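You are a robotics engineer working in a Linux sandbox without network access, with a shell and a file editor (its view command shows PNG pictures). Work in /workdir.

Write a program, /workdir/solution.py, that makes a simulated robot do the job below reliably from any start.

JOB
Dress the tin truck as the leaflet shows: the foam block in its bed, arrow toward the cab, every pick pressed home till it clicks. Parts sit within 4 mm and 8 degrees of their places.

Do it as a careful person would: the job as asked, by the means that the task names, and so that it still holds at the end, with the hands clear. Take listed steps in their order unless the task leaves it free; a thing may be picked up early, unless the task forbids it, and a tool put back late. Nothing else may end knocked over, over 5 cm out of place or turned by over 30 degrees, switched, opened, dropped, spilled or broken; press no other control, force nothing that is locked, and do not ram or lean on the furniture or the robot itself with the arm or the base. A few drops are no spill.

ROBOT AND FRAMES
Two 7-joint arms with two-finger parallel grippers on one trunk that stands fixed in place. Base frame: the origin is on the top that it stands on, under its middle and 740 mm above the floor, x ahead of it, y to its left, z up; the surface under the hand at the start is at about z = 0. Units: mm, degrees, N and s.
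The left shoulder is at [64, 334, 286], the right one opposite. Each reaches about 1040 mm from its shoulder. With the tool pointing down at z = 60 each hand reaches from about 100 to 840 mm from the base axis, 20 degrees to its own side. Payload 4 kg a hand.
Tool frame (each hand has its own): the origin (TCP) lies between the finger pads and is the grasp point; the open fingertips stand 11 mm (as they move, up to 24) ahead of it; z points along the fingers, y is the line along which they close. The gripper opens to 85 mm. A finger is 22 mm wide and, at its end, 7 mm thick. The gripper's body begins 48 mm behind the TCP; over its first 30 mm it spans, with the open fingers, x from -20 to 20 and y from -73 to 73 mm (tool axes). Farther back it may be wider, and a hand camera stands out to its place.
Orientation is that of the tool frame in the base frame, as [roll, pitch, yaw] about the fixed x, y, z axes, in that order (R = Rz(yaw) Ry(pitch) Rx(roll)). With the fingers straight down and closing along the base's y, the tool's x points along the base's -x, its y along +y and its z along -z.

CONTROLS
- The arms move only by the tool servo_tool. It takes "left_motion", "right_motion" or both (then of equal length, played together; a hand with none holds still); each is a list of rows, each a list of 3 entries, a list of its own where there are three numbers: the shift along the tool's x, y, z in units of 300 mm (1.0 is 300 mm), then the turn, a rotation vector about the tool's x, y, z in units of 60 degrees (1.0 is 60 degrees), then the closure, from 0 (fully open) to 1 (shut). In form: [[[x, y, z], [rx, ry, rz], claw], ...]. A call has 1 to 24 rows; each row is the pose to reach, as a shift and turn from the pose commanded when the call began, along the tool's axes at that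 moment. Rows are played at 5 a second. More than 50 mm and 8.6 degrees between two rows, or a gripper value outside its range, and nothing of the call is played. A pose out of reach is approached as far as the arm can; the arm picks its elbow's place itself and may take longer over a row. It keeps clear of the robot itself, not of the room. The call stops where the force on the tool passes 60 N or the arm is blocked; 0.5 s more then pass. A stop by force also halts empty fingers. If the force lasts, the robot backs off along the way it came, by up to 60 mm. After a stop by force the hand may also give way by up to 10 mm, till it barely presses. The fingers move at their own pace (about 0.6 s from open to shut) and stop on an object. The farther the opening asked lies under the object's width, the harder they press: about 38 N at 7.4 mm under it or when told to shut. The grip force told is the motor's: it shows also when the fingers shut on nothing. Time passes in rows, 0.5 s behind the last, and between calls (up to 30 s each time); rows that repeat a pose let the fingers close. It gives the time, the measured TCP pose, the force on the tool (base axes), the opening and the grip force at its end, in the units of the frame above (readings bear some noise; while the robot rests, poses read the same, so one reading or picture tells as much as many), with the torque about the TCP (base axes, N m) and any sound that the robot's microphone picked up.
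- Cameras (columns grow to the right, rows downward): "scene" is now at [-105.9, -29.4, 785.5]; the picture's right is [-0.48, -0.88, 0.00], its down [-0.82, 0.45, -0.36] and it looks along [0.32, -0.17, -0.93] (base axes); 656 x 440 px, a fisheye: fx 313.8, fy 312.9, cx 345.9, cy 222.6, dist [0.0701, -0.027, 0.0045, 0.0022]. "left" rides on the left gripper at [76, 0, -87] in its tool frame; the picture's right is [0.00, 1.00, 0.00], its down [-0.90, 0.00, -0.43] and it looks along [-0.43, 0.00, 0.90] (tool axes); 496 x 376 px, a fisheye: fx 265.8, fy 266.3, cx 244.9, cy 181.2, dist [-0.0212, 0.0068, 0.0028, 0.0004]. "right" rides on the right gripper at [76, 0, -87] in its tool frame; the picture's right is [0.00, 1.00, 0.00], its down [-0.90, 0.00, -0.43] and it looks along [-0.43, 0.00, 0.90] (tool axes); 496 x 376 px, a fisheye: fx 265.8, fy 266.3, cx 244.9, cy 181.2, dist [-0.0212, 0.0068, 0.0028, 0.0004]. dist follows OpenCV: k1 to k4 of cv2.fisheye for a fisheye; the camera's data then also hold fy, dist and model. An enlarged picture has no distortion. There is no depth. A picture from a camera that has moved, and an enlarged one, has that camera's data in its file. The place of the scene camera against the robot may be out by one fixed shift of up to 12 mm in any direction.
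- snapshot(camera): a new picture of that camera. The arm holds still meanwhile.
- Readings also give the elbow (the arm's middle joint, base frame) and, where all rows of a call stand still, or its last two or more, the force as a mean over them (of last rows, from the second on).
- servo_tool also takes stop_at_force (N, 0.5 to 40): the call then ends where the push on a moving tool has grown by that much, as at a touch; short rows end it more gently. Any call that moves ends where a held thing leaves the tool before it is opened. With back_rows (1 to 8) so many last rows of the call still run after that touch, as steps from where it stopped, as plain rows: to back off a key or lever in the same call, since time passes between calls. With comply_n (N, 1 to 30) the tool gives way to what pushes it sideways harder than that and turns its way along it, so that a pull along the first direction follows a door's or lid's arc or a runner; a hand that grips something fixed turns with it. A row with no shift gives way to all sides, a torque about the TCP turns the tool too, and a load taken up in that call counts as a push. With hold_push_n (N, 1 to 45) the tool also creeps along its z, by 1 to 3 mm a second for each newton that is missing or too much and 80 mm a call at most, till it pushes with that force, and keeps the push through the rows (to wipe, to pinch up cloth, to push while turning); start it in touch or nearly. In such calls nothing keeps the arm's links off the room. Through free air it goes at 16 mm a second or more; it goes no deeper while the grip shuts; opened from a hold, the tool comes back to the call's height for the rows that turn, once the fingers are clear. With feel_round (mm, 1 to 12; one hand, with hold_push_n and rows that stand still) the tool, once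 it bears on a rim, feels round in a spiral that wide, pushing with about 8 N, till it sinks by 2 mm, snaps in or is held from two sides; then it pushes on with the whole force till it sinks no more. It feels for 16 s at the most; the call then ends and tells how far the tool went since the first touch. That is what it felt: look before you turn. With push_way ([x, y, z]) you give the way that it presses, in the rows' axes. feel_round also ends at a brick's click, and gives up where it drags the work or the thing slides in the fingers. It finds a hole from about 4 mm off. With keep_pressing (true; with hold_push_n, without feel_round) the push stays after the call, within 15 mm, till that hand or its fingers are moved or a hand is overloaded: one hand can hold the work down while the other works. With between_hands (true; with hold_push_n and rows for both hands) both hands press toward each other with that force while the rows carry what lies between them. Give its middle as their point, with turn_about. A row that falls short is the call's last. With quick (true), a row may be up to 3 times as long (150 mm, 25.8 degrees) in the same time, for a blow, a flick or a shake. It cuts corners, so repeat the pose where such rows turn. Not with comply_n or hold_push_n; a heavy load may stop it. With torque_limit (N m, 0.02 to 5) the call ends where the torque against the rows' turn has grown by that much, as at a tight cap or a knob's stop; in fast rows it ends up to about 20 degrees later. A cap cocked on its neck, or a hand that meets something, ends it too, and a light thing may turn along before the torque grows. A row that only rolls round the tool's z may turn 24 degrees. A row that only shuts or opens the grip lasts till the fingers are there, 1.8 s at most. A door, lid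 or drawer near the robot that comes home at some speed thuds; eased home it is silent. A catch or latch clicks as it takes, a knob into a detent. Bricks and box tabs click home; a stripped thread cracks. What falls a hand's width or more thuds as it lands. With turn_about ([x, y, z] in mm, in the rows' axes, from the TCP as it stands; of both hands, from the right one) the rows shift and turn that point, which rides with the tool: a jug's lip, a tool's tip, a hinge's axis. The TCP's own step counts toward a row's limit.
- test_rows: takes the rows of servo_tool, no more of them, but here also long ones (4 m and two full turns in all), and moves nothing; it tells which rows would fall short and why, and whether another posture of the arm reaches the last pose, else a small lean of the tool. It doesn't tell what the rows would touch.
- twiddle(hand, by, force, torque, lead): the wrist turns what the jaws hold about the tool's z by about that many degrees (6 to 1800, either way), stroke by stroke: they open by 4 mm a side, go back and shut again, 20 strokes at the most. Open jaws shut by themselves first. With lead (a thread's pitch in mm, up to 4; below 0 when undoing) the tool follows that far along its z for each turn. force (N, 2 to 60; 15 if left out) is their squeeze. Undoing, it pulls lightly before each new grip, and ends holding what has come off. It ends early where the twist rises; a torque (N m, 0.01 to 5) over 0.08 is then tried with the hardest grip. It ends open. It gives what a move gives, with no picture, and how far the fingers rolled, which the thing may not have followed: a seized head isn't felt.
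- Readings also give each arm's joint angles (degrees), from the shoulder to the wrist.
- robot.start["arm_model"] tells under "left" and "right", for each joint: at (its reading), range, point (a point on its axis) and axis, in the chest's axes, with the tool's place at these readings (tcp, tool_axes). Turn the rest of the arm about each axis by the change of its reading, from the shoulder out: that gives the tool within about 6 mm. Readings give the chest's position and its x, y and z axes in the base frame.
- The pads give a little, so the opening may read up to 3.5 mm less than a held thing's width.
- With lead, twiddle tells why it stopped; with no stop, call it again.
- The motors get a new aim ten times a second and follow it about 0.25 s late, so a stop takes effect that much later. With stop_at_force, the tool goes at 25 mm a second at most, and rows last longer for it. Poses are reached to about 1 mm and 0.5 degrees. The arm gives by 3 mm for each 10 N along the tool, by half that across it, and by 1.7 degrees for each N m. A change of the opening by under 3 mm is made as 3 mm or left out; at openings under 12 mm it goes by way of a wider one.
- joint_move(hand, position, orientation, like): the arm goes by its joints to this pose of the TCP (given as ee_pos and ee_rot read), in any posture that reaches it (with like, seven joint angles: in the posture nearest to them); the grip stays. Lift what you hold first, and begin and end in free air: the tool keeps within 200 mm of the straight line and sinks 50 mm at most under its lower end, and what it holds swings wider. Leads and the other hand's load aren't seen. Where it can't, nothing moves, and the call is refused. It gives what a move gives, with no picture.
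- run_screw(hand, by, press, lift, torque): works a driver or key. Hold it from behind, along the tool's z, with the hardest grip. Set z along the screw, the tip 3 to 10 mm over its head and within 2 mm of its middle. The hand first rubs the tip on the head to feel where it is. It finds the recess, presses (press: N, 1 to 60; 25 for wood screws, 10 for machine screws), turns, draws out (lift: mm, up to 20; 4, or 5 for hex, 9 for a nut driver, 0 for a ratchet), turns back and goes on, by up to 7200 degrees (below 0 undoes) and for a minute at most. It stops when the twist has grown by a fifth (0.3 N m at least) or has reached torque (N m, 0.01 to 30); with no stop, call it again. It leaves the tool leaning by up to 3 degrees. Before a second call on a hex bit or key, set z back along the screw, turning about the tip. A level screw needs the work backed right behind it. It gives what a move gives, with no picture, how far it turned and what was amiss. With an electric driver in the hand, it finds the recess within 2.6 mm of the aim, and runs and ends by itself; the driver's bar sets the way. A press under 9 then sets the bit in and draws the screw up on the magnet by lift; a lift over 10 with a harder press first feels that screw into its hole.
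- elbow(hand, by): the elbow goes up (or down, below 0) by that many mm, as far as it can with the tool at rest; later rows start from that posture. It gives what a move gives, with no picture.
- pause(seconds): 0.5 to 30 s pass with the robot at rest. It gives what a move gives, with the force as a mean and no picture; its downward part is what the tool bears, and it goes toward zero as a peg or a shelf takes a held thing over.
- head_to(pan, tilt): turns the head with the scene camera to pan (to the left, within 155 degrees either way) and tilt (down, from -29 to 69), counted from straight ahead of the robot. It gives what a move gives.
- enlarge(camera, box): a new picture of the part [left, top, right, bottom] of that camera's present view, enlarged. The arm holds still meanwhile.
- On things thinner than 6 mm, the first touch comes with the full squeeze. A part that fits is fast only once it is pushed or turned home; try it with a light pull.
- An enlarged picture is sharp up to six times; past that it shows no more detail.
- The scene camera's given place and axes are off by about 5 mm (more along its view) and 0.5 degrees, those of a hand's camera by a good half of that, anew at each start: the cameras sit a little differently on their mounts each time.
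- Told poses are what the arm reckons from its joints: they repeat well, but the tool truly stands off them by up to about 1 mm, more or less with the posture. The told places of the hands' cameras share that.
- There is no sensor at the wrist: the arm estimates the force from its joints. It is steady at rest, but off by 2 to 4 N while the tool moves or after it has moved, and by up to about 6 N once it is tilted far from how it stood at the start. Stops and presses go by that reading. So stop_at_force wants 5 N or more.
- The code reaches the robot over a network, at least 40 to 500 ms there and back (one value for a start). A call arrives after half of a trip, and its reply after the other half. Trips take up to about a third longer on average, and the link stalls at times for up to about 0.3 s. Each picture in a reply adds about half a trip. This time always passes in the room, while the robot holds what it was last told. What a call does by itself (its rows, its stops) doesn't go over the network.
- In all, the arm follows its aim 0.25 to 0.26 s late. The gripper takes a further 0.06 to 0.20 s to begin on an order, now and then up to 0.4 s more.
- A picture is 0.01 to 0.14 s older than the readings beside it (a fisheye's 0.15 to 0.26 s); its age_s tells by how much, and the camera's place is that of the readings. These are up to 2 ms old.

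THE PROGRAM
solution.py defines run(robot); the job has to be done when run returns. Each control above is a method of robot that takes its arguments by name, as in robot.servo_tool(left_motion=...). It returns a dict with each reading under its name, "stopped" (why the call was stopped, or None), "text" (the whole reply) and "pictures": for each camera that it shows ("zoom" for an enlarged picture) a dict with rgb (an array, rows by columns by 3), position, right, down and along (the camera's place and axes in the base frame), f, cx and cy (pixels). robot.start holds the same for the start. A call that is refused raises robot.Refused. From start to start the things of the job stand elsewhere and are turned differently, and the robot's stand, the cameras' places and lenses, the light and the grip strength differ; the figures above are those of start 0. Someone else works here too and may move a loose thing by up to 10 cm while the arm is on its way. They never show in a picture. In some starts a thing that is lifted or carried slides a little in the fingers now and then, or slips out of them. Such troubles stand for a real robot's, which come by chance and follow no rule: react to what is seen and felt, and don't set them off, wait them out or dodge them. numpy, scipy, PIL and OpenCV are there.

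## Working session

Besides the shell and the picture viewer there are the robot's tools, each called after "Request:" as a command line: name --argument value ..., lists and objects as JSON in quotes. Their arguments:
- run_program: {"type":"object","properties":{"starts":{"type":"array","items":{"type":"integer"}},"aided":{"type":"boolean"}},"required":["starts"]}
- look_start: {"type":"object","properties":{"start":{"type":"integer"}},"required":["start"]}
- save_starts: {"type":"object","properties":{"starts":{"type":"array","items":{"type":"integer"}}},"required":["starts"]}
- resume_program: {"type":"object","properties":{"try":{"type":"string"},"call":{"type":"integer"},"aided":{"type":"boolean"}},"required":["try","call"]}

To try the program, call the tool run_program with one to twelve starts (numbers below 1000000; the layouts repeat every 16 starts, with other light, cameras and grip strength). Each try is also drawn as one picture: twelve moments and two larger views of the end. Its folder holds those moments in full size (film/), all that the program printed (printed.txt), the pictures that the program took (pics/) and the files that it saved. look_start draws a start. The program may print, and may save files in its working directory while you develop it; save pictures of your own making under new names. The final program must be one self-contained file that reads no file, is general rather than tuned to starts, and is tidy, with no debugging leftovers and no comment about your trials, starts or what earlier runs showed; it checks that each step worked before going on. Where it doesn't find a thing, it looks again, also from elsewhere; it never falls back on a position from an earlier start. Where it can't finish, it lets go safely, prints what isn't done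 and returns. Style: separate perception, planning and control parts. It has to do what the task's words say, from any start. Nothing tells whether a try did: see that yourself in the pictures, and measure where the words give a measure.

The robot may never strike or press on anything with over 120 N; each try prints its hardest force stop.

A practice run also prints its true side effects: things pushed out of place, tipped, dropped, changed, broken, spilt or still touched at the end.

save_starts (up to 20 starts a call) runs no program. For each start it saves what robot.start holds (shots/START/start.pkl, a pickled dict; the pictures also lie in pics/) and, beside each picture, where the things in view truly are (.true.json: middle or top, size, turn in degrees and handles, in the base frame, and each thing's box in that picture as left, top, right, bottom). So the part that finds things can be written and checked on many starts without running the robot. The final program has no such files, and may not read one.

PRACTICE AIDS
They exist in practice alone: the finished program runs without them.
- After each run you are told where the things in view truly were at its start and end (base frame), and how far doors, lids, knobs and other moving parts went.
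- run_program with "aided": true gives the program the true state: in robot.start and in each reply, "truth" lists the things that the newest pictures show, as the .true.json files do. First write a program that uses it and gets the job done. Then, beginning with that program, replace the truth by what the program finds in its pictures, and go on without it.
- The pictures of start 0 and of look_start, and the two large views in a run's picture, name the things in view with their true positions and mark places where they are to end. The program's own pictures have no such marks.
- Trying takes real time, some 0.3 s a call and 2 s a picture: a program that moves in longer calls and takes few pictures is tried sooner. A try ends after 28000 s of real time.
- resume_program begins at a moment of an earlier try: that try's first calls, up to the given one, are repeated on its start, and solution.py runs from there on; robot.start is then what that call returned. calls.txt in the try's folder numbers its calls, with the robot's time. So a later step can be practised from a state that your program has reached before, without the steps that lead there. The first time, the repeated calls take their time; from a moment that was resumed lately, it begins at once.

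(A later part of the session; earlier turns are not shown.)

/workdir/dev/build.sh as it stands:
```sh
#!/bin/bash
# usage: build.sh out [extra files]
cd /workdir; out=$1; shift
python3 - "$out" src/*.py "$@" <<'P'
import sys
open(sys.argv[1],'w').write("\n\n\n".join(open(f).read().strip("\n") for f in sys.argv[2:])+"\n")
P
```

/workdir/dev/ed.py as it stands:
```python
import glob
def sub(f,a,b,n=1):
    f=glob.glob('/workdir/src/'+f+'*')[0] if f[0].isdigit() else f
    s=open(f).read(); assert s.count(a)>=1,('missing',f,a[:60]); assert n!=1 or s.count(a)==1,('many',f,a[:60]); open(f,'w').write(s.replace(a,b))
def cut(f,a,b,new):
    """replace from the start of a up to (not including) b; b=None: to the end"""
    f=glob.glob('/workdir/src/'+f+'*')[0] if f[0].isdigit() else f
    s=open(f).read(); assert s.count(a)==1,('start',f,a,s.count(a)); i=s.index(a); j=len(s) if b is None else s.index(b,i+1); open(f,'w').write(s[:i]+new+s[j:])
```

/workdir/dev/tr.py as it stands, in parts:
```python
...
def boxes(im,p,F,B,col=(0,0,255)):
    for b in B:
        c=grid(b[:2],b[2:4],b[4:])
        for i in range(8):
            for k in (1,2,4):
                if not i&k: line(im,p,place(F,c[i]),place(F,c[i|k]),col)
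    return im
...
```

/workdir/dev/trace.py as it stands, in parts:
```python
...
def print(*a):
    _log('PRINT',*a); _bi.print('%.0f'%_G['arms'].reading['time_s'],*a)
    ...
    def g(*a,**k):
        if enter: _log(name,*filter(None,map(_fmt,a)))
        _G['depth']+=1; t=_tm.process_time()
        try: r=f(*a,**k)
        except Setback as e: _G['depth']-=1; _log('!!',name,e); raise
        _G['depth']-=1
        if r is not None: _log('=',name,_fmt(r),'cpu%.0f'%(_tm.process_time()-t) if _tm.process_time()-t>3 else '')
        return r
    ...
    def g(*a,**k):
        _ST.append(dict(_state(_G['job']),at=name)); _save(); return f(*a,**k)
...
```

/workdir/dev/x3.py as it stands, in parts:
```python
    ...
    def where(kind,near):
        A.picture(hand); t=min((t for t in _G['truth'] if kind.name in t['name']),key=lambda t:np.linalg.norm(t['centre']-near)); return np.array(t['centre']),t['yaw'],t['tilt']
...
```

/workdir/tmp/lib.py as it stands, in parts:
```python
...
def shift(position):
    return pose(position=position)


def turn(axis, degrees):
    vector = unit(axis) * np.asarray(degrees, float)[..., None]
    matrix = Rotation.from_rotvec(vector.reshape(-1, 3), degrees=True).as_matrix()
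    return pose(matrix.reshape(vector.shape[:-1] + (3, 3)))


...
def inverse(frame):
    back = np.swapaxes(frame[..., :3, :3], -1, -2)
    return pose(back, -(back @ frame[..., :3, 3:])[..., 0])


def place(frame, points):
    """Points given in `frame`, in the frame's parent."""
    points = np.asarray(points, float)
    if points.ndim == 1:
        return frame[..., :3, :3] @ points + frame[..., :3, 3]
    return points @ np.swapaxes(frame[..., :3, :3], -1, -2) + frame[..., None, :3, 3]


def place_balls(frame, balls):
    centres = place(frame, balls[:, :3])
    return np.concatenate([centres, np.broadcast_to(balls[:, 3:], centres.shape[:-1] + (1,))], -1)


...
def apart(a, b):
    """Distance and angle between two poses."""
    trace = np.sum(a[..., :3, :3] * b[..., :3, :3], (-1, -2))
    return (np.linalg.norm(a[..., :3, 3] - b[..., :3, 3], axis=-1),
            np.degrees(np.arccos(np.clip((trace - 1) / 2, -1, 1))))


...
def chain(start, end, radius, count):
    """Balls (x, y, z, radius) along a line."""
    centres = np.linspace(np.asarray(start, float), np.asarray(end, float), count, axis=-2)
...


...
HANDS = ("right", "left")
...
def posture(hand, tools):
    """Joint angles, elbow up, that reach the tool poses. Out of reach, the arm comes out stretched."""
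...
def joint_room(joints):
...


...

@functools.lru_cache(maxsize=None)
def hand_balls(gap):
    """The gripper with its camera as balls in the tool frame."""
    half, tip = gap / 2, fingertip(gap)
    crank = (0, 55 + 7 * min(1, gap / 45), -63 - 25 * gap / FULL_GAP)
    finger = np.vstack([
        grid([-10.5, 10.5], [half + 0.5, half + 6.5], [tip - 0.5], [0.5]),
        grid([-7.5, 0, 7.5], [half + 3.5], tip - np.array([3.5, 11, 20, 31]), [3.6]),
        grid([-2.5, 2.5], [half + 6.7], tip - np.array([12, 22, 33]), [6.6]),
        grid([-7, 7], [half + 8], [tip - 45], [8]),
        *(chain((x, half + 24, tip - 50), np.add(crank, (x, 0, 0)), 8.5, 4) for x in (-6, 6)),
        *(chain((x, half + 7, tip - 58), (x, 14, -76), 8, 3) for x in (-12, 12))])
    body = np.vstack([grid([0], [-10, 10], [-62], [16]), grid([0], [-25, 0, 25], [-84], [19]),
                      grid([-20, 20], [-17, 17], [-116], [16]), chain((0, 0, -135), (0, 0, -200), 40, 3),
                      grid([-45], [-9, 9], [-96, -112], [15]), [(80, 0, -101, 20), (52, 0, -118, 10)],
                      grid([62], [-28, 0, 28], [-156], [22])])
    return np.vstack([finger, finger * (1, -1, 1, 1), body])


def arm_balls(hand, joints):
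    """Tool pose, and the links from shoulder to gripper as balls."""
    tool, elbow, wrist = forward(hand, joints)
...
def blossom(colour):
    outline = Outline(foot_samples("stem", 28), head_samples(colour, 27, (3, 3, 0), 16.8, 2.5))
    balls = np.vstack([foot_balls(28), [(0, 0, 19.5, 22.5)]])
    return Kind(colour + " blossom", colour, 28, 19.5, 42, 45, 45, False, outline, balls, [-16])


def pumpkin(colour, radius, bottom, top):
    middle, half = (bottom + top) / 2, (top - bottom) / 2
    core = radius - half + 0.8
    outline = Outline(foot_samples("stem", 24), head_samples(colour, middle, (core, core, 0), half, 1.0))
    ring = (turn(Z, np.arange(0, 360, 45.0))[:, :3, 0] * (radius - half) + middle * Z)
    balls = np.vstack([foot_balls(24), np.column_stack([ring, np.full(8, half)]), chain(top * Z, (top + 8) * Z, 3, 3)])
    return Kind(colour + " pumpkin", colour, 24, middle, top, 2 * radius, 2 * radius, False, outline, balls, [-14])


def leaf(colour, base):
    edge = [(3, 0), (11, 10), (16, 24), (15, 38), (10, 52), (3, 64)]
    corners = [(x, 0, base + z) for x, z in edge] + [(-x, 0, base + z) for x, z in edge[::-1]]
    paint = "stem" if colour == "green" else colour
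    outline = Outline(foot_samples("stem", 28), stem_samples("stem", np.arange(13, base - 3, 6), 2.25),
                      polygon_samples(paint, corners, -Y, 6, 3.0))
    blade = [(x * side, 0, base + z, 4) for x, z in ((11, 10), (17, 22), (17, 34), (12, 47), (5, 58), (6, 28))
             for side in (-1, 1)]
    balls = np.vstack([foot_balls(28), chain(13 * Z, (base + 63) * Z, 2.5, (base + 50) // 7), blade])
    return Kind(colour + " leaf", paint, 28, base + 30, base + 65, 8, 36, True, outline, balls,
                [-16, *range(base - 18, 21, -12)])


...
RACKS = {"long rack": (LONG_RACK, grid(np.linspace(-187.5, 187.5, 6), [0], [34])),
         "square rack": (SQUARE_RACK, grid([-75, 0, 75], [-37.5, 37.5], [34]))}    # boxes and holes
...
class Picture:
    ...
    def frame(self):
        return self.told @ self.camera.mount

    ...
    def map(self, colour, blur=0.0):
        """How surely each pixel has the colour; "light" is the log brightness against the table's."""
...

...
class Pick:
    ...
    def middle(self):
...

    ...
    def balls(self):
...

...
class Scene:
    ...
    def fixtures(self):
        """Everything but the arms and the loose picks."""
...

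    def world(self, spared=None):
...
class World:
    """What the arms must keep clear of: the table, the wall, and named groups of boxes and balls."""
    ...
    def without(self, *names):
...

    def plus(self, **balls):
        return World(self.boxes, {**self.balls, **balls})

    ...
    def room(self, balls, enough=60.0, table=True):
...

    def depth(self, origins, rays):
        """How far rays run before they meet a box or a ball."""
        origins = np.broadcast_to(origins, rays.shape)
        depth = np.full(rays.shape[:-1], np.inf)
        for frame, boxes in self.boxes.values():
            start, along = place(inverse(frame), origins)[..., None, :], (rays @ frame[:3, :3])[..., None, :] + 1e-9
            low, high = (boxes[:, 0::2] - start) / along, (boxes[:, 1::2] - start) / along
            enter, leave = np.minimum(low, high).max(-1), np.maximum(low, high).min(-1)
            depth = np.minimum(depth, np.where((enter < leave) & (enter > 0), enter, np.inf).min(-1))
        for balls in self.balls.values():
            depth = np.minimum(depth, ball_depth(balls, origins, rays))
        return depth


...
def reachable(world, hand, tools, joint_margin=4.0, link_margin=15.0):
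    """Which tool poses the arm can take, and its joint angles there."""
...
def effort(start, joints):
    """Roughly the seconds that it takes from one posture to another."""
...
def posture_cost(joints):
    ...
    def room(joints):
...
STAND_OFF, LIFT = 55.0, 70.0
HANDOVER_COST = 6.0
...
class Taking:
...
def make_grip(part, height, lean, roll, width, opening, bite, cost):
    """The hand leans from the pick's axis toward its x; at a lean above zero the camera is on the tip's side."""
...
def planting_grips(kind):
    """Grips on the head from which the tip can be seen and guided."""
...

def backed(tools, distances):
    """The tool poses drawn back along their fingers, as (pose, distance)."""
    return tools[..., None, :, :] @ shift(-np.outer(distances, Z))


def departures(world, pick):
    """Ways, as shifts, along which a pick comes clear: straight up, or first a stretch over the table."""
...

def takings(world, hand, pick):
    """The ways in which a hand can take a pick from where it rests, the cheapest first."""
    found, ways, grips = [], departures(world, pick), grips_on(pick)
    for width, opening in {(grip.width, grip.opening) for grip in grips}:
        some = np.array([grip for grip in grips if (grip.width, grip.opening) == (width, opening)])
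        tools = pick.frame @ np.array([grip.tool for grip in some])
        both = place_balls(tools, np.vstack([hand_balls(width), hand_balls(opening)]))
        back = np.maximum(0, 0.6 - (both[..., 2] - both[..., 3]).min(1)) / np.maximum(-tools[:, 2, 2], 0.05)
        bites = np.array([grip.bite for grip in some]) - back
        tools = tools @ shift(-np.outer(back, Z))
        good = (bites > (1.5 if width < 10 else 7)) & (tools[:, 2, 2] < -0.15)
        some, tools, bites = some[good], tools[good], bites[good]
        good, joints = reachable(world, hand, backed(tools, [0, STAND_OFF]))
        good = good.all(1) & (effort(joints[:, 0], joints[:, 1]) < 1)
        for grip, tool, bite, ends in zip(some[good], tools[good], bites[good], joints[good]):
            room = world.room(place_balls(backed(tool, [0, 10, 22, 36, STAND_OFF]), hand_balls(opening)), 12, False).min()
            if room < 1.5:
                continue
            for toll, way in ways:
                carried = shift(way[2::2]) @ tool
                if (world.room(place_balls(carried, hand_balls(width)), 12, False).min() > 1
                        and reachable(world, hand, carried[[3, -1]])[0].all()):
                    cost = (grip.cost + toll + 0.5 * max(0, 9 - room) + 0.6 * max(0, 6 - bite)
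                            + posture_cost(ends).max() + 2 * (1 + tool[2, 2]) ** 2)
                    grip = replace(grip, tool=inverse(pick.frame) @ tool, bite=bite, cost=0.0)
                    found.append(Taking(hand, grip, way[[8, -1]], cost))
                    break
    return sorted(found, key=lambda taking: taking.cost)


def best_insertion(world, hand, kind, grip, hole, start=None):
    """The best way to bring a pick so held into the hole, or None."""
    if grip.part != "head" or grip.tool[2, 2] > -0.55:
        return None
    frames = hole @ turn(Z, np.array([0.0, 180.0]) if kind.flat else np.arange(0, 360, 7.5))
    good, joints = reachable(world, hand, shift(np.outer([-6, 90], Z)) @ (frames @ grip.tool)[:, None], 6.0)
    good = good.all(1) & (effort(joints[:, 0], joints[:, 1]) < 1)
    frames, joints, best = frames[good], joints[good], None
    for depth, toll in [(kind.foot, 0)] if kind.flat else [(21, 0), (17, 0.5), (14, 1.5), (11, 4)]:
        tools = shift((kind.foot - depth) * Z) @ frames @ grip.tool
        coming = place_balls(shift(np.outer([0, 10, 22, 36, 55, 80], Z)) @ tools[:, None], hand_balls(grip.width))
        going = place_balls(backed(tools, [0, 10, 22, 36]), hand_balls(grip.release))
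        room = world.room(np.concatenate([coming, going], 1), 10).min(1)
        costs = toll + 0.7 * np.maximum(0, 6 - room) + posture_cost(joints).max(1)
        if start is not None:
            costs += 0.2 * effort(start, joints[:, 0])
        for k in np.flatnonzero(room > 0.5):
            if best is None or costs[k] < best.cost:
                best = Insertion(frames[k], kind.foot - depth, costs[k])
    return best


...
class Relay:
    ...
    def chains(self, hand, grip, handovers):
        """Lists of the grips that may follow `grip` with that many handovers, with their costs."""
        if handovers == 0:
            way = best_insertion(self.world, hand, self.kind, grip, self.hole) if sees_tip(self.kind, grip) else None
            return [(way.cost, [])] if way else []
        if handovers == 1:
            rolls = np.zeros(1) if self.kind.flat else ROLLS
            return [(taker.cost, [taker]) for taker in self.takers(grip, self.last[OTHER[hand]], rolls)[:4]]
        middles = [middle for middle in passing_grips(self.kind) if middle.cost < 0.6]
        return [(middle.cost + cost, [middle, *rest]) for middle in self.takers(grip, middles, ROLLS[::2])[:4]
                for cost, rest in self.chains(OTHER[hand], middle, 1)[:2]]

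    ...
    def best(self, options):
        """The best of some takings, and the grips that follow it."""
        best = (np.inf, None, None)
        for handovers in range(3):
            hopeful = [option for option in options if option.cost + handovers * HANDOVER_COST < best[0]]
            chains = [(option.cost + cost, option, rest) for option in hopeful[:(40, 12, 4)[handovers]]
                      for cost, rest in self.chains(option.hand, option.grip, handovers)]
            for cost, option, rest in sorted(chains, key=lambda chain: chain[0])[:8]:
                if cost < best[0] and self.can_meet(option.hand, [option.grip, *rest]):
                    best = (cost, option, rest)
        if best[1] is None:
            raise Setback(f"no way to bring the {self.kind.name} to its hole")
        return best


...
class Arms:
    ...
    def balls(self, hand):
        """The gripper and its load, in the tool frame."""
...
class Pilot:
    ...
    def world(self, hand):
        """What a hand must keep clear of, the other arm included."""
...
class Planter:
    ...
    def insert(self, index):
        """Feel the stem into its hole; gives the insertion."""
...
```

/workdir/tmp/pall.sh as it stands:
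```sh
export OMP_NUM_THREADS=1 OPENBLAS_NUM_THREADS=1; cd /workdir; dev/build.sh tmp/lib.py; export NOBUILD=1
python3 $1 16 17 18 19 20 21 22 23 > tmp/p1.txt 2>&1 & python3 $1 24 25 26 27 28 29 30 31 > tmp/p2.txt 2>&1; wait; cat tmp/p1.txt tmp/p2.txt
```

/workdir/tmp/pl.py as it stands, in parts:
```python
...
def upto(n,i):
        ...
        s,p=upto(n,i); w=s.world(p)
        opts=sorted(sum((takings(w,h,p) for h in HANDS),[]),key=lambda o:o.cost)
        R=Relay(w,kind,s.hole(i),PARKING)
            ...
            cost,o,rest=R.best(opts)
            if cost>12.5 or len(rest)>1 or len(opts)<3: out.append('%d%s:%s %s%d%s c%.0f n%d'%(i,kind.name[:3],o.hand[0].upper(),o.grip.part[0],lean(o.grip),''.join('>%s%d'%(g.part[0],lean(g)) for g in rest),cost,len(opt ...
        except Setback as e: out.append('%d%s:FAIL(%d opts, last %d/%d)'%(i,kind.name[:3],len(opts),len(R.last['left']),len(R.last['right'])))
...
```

Request:
run_program --starts '[32,38]' --aided true

```text
start 32: the program ran to its end; ended at 57 s after 27 calls; force stops 0; side effects: none; picture: runs/019_start32/film.png
truly, at the start (base frame, mm): bare tin truck middle [345.0, -143.0, 124.0], turned 90.0 degrees; floral foam block middle [522.0, -605.0, 56.0], turned 48.0 degrees; orange blossom pick middle [290.0, -412.0, 23.0], turned 167.0 degrees; orange blossom pick middle [502.0, 217.0, 23.0], turned -72.0 degrees; purple blossom pick middle [542.0, -373.0, 23.0], turned -157.0 degrees; purple blossom pick middle [594.0, -12.0, 23.0], turned 119.0 degrees; yellow blossom pick middle [467.0, -428.0, 23.0], turned -90.0 degrees; short red leaf pick middle [392.0, -406.0, 6.0], turned -165.0 degrees; short red leaf pick middle [438.0, 98.0, 6.0], turned 136.0 degrees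; tall green leaf pick middle [192.0, -519.0, 6.0], turned -160.0 degrees; tall green leaf pick middle [611.0, -435.0, 6.0], turned -166.0 degrees; pink pumpkin pick middle [208.0, -698.0, 27.0], turned -115.0 degrees; cream pumpkin pick middle [591.0, 67.0, 26.0], turned -93.0 degrees; black sign pick middle [266.0, -591.0, 69.0], turned 98.0 degrees; bare truck rear wheels middle [345.0, -285.0, 40.0], turned to -0.0 degrees (shut 0.0, open 360.0); bare truck front wheels middle [345.0, -10.0, 40.0], turned to -0.0 degrees (shut 0.0, open 360.0)
truly, at the end (base frame, mm): bare tin truck middle [345.0, -143.0, 124.0], turned 90.0 degrees; floral foam block middle [522.0, -605.0, 56.0], turned 48.0 degrees; orange blossom pick middle [290.0, -412.0, 23.0], turned 167.0 degrees; orange blossom pick middle [502.0, 217.0, 23.0], turned -72.0 degrees; purple blossom pick middle [542.0, -373.0, 23.0], turned -157.0 degrees; purple blossom pick middle [594.0, -12.0, 23.0], turned 119.0 degrees; yellow blossom pick middle [471.0, -437.0, 16.0], turned -62.0 degrees; short red leaf pick middle [392.0, -406.0, 6.0], turned -165.0 degrees; short red leaf pick middle [438.0, 98.0, 6.0], turned 136.0 degrees; tall green leaf pick middle [192.0, -519.0, 6.0], turned -160.0 degrees; tall green leaf pick middle [610.0, -435.0, 6.0], turned -166.0 degrees; pink pumpkin pick middle [208.0, -698.0, 27.0], turned -115.0 degrees; cream pumpkin pick middle [598.0, 71.0, 23.0], turned 16.0 degrees; black sign pick middle [266.0, -591.0, 69.0], turned 98.0 degrees; square pick rack middle [303.0, -586.0, 17.0], turned 98.0 degrees; truck leaflet middle [46.0, -640.0, 133.0], turned 90.0 degrees
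truly, parts that move: bare truck rear wheels turns from 0 (shut) to 360 (open) degrees: -0 at the start, -0 to -0 on the way, -0 at the end; bare truck front wheels turns from 0 (shut) to 360 (open) degrees: -0 at the start, -0 to -0 on the way, -0 at the end
0 none red leaf
0 none green leaf
12 green leaf 45 touch -0.4 [-0.7 -0.3  1.3]
18  forces [-1.5 -0.2  4.5] [-0.2 -1.9 -1.4] wanted [ 0. 40.  0.] moved [-1.  0.  0.] (-166.0, 91) (-166.0, 91)
31 cream pumpkin 0 touch -0.2 [ 0.8  0.1 -0.2]
36  forces [ 0.7 -0.3  2. ] [-1.3 -1.  -0.9] wanted [26. 15.  0.] moved [ 7.  4. -3.] (-93.0, 96) (16.0, 84)
47 yellow blossom 0 touch -0.1 [1.  0.1 0.5]
52  forces [0.4 0.1 3.8] [-0.5  0.6 -0.1] wanted [ 15. -26.   0.] moved [ 4. -9. -7.] (-90.0, 90) (-62.0, 65)
home 0 t 57 cpu 1 mem 104 pics 6

start 38: the program ran to its end; ended at 85 s after 46 calls; force stops 1, the hardest at 60 N; side effects: none; picture: runs/019_start38/film.png
truly, at the start (base frame, mm): bare tin truck middle [345.0, -102.0, 124.0], turned 91.0 degrees; floral foam block middle [529.0, -514.0, 56.0], turned -67.0 degrees; orange blossom pick middle [509.0, -359.0, 23.0], turned -70.0 degrees; orange blossom pick middle [584.0, -104.0, 23.0], turned 88.0 degrees; purple blossom pick middle [222.0, -550.0, 23.0], turned 179.0 degrees; purple blossom pick middle [586.0, -247.0, 23.0], turned 56.0 degrees; yellow blossom pick middle [492.0, -202.0, 41.0], turned 89.0 degrees; short red leaf pick middle [239.0, -676.0, 6.0], turned 34.0 degrees; short red leaf pick middle [520.0, 241.0, 6.0], turned -39.0 degrees; tall green leaf pick middle [404.0, -643.0, 6.0], turned -14.0 degrees; tall green leaf pick middle [245.0, -423.0, 6.0], turned -48.0 degrees; pink pumpkin pick middle [380.0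, -366.0, 27.0], turned -171.0 degrees; cream pumpkin pick middle [607.0, 1.0, 26.0], turned 132.0 degrees; black sign pick middle [308.0, -510.0, 69.0], turned 91.0 degrees; long pick rack middle [494.0, -89.0, 17.0], turned 89.0 degrees; bare truck front wheels middle [342.0, 31.0, 40.0], turned to -0.0 degrees (shut 0.0, open 360.0)
truly, at the end (base frame, mm): bare tin truck middle [345.0, -90.0, 124.0], turned 91.0 degrees; floral foam block middle [529.0, -514.0, 56.0], turned -67.0 degrees; orange blossom pick middle [509.0, -359.0, 23.0], turned -70.0 degrees; orange blossom pick middle [584.0, -104.0, 23.0], turned 88.0 degrees; purple blossom pick middle [222.0, -550.0, 23.0], turned 179.0 degrees; purple blossom pick middle [586.0, -247.0, 23.0], turned 56.0 degrees; yellow blossom pick middle [492.0, -202.0, 41.0], turned 89.0 degrees; short red leaf pick middle [244.0, -686.0, 6.0], turned 34.0 degrees; short red leaf pick middle [520.0, 241.0, 6.0], turned -39.0 degrees; tall green leaf pick middle [430.0, -658.0, 6.0], turned -14.0 degrees; tall green leaf pick middle [270.0, -398.0, 6.0], turned -48.0 degrees; pink pumpkin pick middle [380.0, -366.0, 27.0], turned -171.0 degrees; cream pumpkin pick middle [617.0, 2.0, 24.0], turned 26.0 degrees; black sign pick middle [308.0, -510.0, 69.0], turned 91.0 degrees; square pick rack middle [345.0, -510.0, 17.0], turned 91.0 degrees; truck leaflet middle [38.0, -626.0, 133.0], turned 90.0 degrees
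truly, parts that move: bare truck front wheels turns from 0 (shut) to 360 (open) degrees: -0 at the start, -0 to -0 on the way, -0 at the end; bare truck rear wheels turns from 0 (shut) to 360 (open) degrees: -0 at the start, -0 to 16.9 on the way, 16.9 at the end
11 red leaf 0 touch -0.3 [0.5 1.  2.7]
16  forces [1.1 0.9 4.9] [0.  2.  0.9] wanted [ 20.  -34.6   0. ] moved [  5. -10.   0.] (34.0, 92) (34.0, 92)
24 green leaf 0 touch -0.4 [-0.2  1.2  1.8]
29  forces [-0.7  1.8  5.4] [-2.7  2.5  4.7] wanted [ 34.6 -20.    0. ] moved [ 26. -15.   0.] (-14.0, 91) (-14.0, 91)
43 green leaf 45 touch -2.0 [0.6 0.2 2.3]
49  forces [0.5 0.7 3.4] [-1.3 -1.5  2. ] wanted [28.3 28.3  0. ] moved [25. 25.  0.] (-48.0, 91) (-48.0, 91)
60 cream pumpkin 0 touch -0.3 [-0.2  1.2  0.5]
65  forces [-0.1  1.4  3. ] [-1.6  0.7  3.8] wanted [26. 15.  0.] moved [14.  6. -2.] (132.0, 96) (37.0, 84)
72 yellow blossom 0 touch 30.5 [ 0.2 -0.1  0.3]
77  forces [-0.2 -0.7  1.8] [-1.2  0.8  0.4] wanted [30.  0.  0.] moved [0. 0. 0.] (89.0, 0) (89.0, 0)
home 0 t 85 cpu 1 mem 124 pics 10
```

```bash
cd /workdir; export OMP_NUM_THREADS=1 OPENBLAS_NUM_THREADS=1; cat > tmp/v.py <<'E'
import sys; sys.path[:0]=['dev','tmp']
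from pl import *
for n,i in ((17,7),(17,9),(18,7),(23,5),(24,7),(25,9),(27,6),(30,7),(30,8),(21,4),(17,6)):
    s,p=upto(n,i); kind=p.kind; up=p.frame[2,:3]; r0=np.degrees(np.arctan2(up[1],up[0])); res=[]
    floor=34 if p.middle[2]>36 and kind.flat else 0
    hs=[('stem',h,5,14) for h in ([-20,-16,-12]+(list(range(22,int(kind.head-30-9),4)) if kind.flat else []))]+([] if kind.flat else [('head',kind.head,kind.girth,kind.girth+8)])
    for part,h,w,op in hs:
        G=[make_grip(part,h,l*sg,r0+(180 if sg<0 else 0)+r,w,op,10,0) for l in range(30,151,10) for sg in (1,-1) for r in np.arange(-60,61,5)]
        P=[(l*sg,r) for l in range(30,151,10) for sg in (1,-1) for r in np.arange(-60,61,5)]
        T=p.frame@np.array([g.tool for g in G]); B=place_balls(T,hand_balls(w)); back=np.maximum(0,floor+0.5-(B[...,2]-B[...,3]).min(1))/np.maximum(-T[:,2,2],.05); T=T@shift(-np.outer(back,Z)); bite=10-back
        own=World(balls={'own':p.balls[np.abs(kind.balls[:,3]-2.5)>0.1]}).room(place_balls(T,hand_balls(w)),12,False) if part=='stem' else 9+0*back
        reach=np.array([reachable(s.fixtures(),hd,backed(T,[0,40]),3,5)[0].all(1) for hd in HANDS]).any(0)
        HB=place_balls(backed(T,[0,10,22,36]),hand_balls(op)); HB=np.where((HB[...,2:3]-HB[...,3:]<floor+2)&(floor>0),HB+(0,0,9,0),HB)
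        hard=s.fixtures().room(HB,20,False).min(1); soft=World(balls={k:v for k,v in s.world(p).balls.items() if 'loose' in k}).room(HB,20,False).min(1)
        res+=[(round(hard[k],1),round(soft[k],1),part,h,*map(int,P[k]),round(bite[k],1),round(own[k],1)) for k in range(len(T)) if reach[k] and bite[k]>(2.5 if part=='stem' else 5) and own[k]>-1.5]
    res.sort(key=lambda r:-min(r[0],r[1]+2)); print(n,kind.name,[tuple(x if isinstance(x,(str,int)) else round(float(x),1) for x in r) for r in res[:2]+[max(res)]] if res else None)
E
python3 tmp/v.py
```

```text
17 red leaf [(17.0, 2.1, 'stem', -16, 90, -30, 3.4, 3.4), (6.7, 2.1, 'stem', -16, -90, -30, 3.4, 3.4), (20.0, -0.4, 'stem', 30, 90, -20, 3.0, 9.0)]
17 green leaf [(6.1, 20.0, 'stem', -20, 90, 0, 5.2, 7.5), (6.1, 20.0, 'stem', -16, 90, 0, 5.3, 3.9), (6.6, -5.2, 'stem', 82, 130, 0, 2.6, 7.3)]
18 red leaf [(2.7, -2.0, 'stem', -12, 80, 10, 4.1, 0.7), (2.7, -2.0, 'stem', -12, -80, 10, 4.1, 0.7), (3.5, -3.0, 'stem', -12, 90, 10, 5.9, 0.6)]
23 cream pumpkin [(7.4, 20.0, 'head', 24.0, 80, -40, 5.1, 9.0), (7.4, 20.0, 'head', 24.0, -80, -40, 5.1, 9.0), (7.4, 20.0, 'head', 24.0, 80, -40, 5.1, 9.0)]
24 red leaf [(-14.4, 20.0, 'stem', 26, -70, 0, 2.6, 4.9), (-16.6, 20.0, 'stem', 22, -70, 0, 2.8, 1.1), (-14.4, 20.0, 'stem', 26, -70, 0, 2.6, 4.9)]
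25 green leaf [(-2.8, 20.0, 'stem', 82, -90, 15, 2.8, 6.1), (-3.7, 20.0, 'stem', 82, 90, 15, 2.8, 6.1), (-2.8, 20.0, 'stem', 82, -90, 15, 2.8, 6.1)]
27 pink pumpkin [(7.6, -0.7, 'head', 26.2, 40, -45, 8.3, 9.0), (4.5, -2.2, 'head', 26.2, 40, -40, 9.8, 9.0), (15.5, -15.6, 'head', 26.2, 30, -50, 5.3, 9.0)]
30 red leaf [(0.7, 20.0, 'stem', 26, 100, 5, 4.2, 5.6), (0.7, 20.0, 'stem', 26, -100, 5, 4.2, 5.6), (0.7, 20.0, 'stem', 26, 100, 5, 4.2, 5.6)]
30 red leaf [(-8.4, -5.1, 'stem', -20, 100, 30, 2.6, 6.6), (-8.4, -10.1, 'stem', -20, -100, 30, 2.6, 6.6), (-6.0, -38.6, 'stem', -20, 90, 35, 2.9, 7.0)]
21 yellow blossom [(3.5, 20.0, 'head', 19.5, 100, -35, 5.3, 9.0), (3.5, 20.0, 'head', 19.5, -100, -35, 5.3, 9.0), (3.5, 20.0, 'head', 19.5, 100, -35, 5.3, 9.0)]
17 pink pumpkin [(13.5, 10.3, 'stem', -20, -110, -20, 10.0, 5.5), (20.0, 6.5, 'stem', -20, 70, 30, 10.0, 6.2), (20.0, 6.5, 'stem', -20, 70, 30, 10.0, 6.2)]
```

```bash
cd /workdir; export OMP_NUM_THREADS=1 OPENBLAS_NUM_THREADS=1; cat > tmp/e.py <<'E'
import sys; sys.path.insert(0,'dev')
from ed import *
sub('50','''    def plus(self, **balls):''','''    def split(self):
        """The world without its loose picks, and the loose picks alone."""
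        loose = {name: balls for name, balls in self.balls.items() if name.startswith("loose")}
        return self.without(*loose), World(balls=loose)

    def plus(self, **balls):''')
sub('50','''    def depth(self, origins, rays):''','''    def headroom(self, balls):
        """How far the lowest of the balls is above the table or the rack under it."""
        floor = np.zeros(balls.shape[:-1])
        for frame, (box,) in (self.boxes[name] for name in RACKS if name in self.boxes):
            floor[(np.abs(place(inverse(frame), balls[..., :3])[..., :2]) < box[[1, 3]]).all(-1)] = box[5] + 1
        return (balls[..., 2] - balls[..., 3] - floor).min(-1)

    def depth(self, origins, rays):''')
cut('54','@functools.lru_cache(maxsize=None)\ndef passing_grips','def backed','''@functools.lru_cache(maxsize=None)
def passing_grips(kind):
    """Grips, at one roll, that serve to hand a pick on."""
    grips = [make_grip("stem", height, lean, 0, 5, opening, 10,
                       abs(abs(lean) - 90) / 30 + 0.5 * (height < 0 and kind.flat) + 2 * (opening < 20))
             for height in kind.bare for lean in (-125, -110, -90, -70, -55, 55, 70, 90, 110, 125) for opening in (22, 14)]
    if not kind.flat:
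        grips += [make_grip("head", kind.head, lean, 0, kind.girth, kind.girth + spare, 10, 0.5 + 2 * (spare < 10))
                  for lean in (-135, -115, -90, -65, -35, 0, 65, 90, 115, 135) for spare in (14, 8)]
    return grips


def spares_pick(kind, grip, tools):
    """Whether the hand, at these poses in a pick's frame, touches nothing of it but what it grips."""
    thick = World(balls={"pick": kind.balls[kind.balls[:, 3] > 2.5]})
    if grip.part == "head":
        return np.ones(len(tools), bool)
    return thick.room(place_balls(tools, hand_balls(grip.width)), 3, table=False) > 0


''')
cut('54','def takings','def best_insertion','''def grips_in_reach(world, hand, pick, grip):
    """The rolls of a grip that fit a resting pick, as (cost, grip) pairs; the bite gives way to the table."""
    kind, (solid, loose) = pick.kind, world.split()
    level = np.degrees(np.arctan2(pick.frame[2, 1], pick.frame[2, 0]))
    rolls = np.zeros(1) if kind.flat and grip.part == "head" else level + np.arange(0, 360, 6)
    tools = pick.frame @ turn(Z, rolls) @ grip.tool
    tools = tools[tools[:, 2, 2] < -0.15]
    back = np.maximum(0, 0.6 - world.headroom(place_balls(tools, hand_balls(grip.width)))) / -tools[:, 2, 2]
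    back += np.maximum(0, -1 - world.headroom(place_balls(tools, hand_balls(grip.opening))) + back * tools[:, 2, 2])
    tools, bites = tools @ shift(-np.outer(back, Z)), grip.bite - back
    joints = posture(hand, backed(tools, [0, STAND_OFF]))
    good = ((bites > (2.5 if grip.width < 10 else 4.5)) & (joint_room(joints).min(1) > 3)
            & (effort(joints[:, 0], joints[:, 1]) < 1))
    good[good] = spares_pick(kind, grip, inverse(pick.frame) @ tools[good])
    tools, bites, joints = tools[good], bites[good], joints[good]
    balls = place_balls(backed(tools, [0, 10, 22, 36, STAND_OFF]), hand_balls(grip.opening))
    room, slack = (part.room(balls, 12, table=False).min(1) for part in (solid, loose))
    costs = (grip.cost + 0.5 * np.maximum(0, 9 - room) + np.maximum(0, 4 - room) + 0.6 * np.maximum(0, 6 - slack)
             + 0.8 * np.maximum(0, 6 - bites) + posture_cost(joints).max(1) + 2 * (1 + tools[:, 2, 2]) ** 2)
    return [(costs[k], replace(grip, tool=inverse(pick.frame) @ tools[k], bite=bites[k], cost=0.0))
            for k in np.flatnonzero((room > 0.5) & (slack > -3))]


def takings(world, pick):
    """Ways of taking a resting pick that differ from each other, the cheapest first."""
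    found, ways, solid = [], departures(world, pick), world.split()[0]
    for hand in HANDS:
        options = [option for grip in passing_grips(pick.kind) + planting_grips(pick.kind)
                   for option in grips_in_reach(world, hand, pick, grip)]
        taken = np.zeros((0, 4, 4))
        for cost, grip in sorted(options, key=lambda option: option[0])[:400]:
            distance, angle = apart(taken, grip.tool)
            tool = pick.frame @ grip.tool
            if (np.any((distance < 14) & (angle < 14)) or len(taken) >= 24
                    or not reachable(world, hand, backed(tool, [0, STAND_OFF]), 3.0, 8.0)[0].all()):
                continue
            for toll, way in ways:
                carried = shift(way[2::2]) @ tool
                if (solid.room(place_balls(carried, hand_balls(grip.width)), 12, table=False).min() > 0.5
                        and reachable(world, hand, carried[[3, -1]], 3.0, 8.0)[0].all()):
                    found.append(Taking(hand, grip, way[[8, -1]], cost + toll))
                    taken = np.concatenate([taken, grip.tool[None]])
                    break
    return sorted(found, key=lambda taking: taking.cost)


''')
sub('54','''if middle.cost < 0.6]''','''if middle.cost < 0.6
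                   and spares_pick(self.kind, middle, middle.tool[None])[0]]''')
cut('54','''            hopeful = [option''','''            for cost, option, rest in sorted(chains''','''            hopeful = [option for option in options if option.cost + handovers * HANDOVER_COST < best[0]]
            hopeful = [option for hand in HANDS for part in ("head", "stem") for option in
                       [one for one in hopeful if (one.hand, one.grip.part) == (hand, part)][:(24, 8, 3)[handovers]]]
            chains = [(option.cost + cost, option, rest) for option in hopeful
                      for cost, rest in self.chains(option.hand, option.grip, handovers)]
''')
sub('54','key=lambda chain: chain[0])[:8]:','key=lambda item: item[0])[:12]:')
sub('30','[-16, *range(base - 18, 21, -12)])','[-20, -14, *range(base - 12, 21, -7)])')
sub('30','outline, balls, [-16])','outline, balls, [-20, -15])')
sub('30','outline, balls, [-14])','outline, balls, [-18, -13])')
sub('tmp/pl.py',"opts=sorted(sum((takings(w,h,p) for h in HANDS),[]),key=lambda o:o.cost)","opts=takings(w,p)")
sub('tmp/pl.py',"or len(opts)<3","or len(opts)<3 or o.cost>5")
sub('tmp/pl.py',"c%.0f n%d'%(","c%.0f/%.0f n%d'%("); sub('tmp/pl.py',"for g in rest),cost,len","for g in rest),o.cost,cost,len")
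E
python3 tmp/e.py; bash tmp/pall.sh tmp/pl.py
```

```text
16 8red:L s-70>h15 c6/13 n3 drag | 9gre:R s-90>h15 c10/17 n5 16
17 7red:R s110>h30 c6/13 n12 | 9gre:R s90>h15 c8/15 n9 14
18 7red:R s90>h30 c13/20 n2 | 10gre:R s-90>h30 c7/13 n4 19
19 3pur:L s-110>h28 c1/13 n41 | 10gre:R s90>h0 c5/12 n5 drag 37
20 10gre:R s-90>h30 c10/17 n2 drag 37
21 4yel:R h115>h28 c8/16 n6 32
22 10gre:R s90>h15 c5/12 n4 32
23 5cre:R h-65>s90>h28 c3/15 n2 33
24 7red:FAIL(0 opts, last 10/12) 18
25 9gre:FAIL(0 opts, last 10/12) 18
26 3pur:R s-90>h18 c3/14 n30 26
27 6pin:R h38 c8/8 n1 31
28 0ora:R h-115>s90>h38 c1/15 n28 36
29 0ora:R s90>h28 c4/13 n4 31
30 7red:L s-90>h15 c10/17 n4 | 8red:FAIL(0 opts, last 10/12) 40
31 10gre:FAIL(0 opts, last 12/12) 26
```

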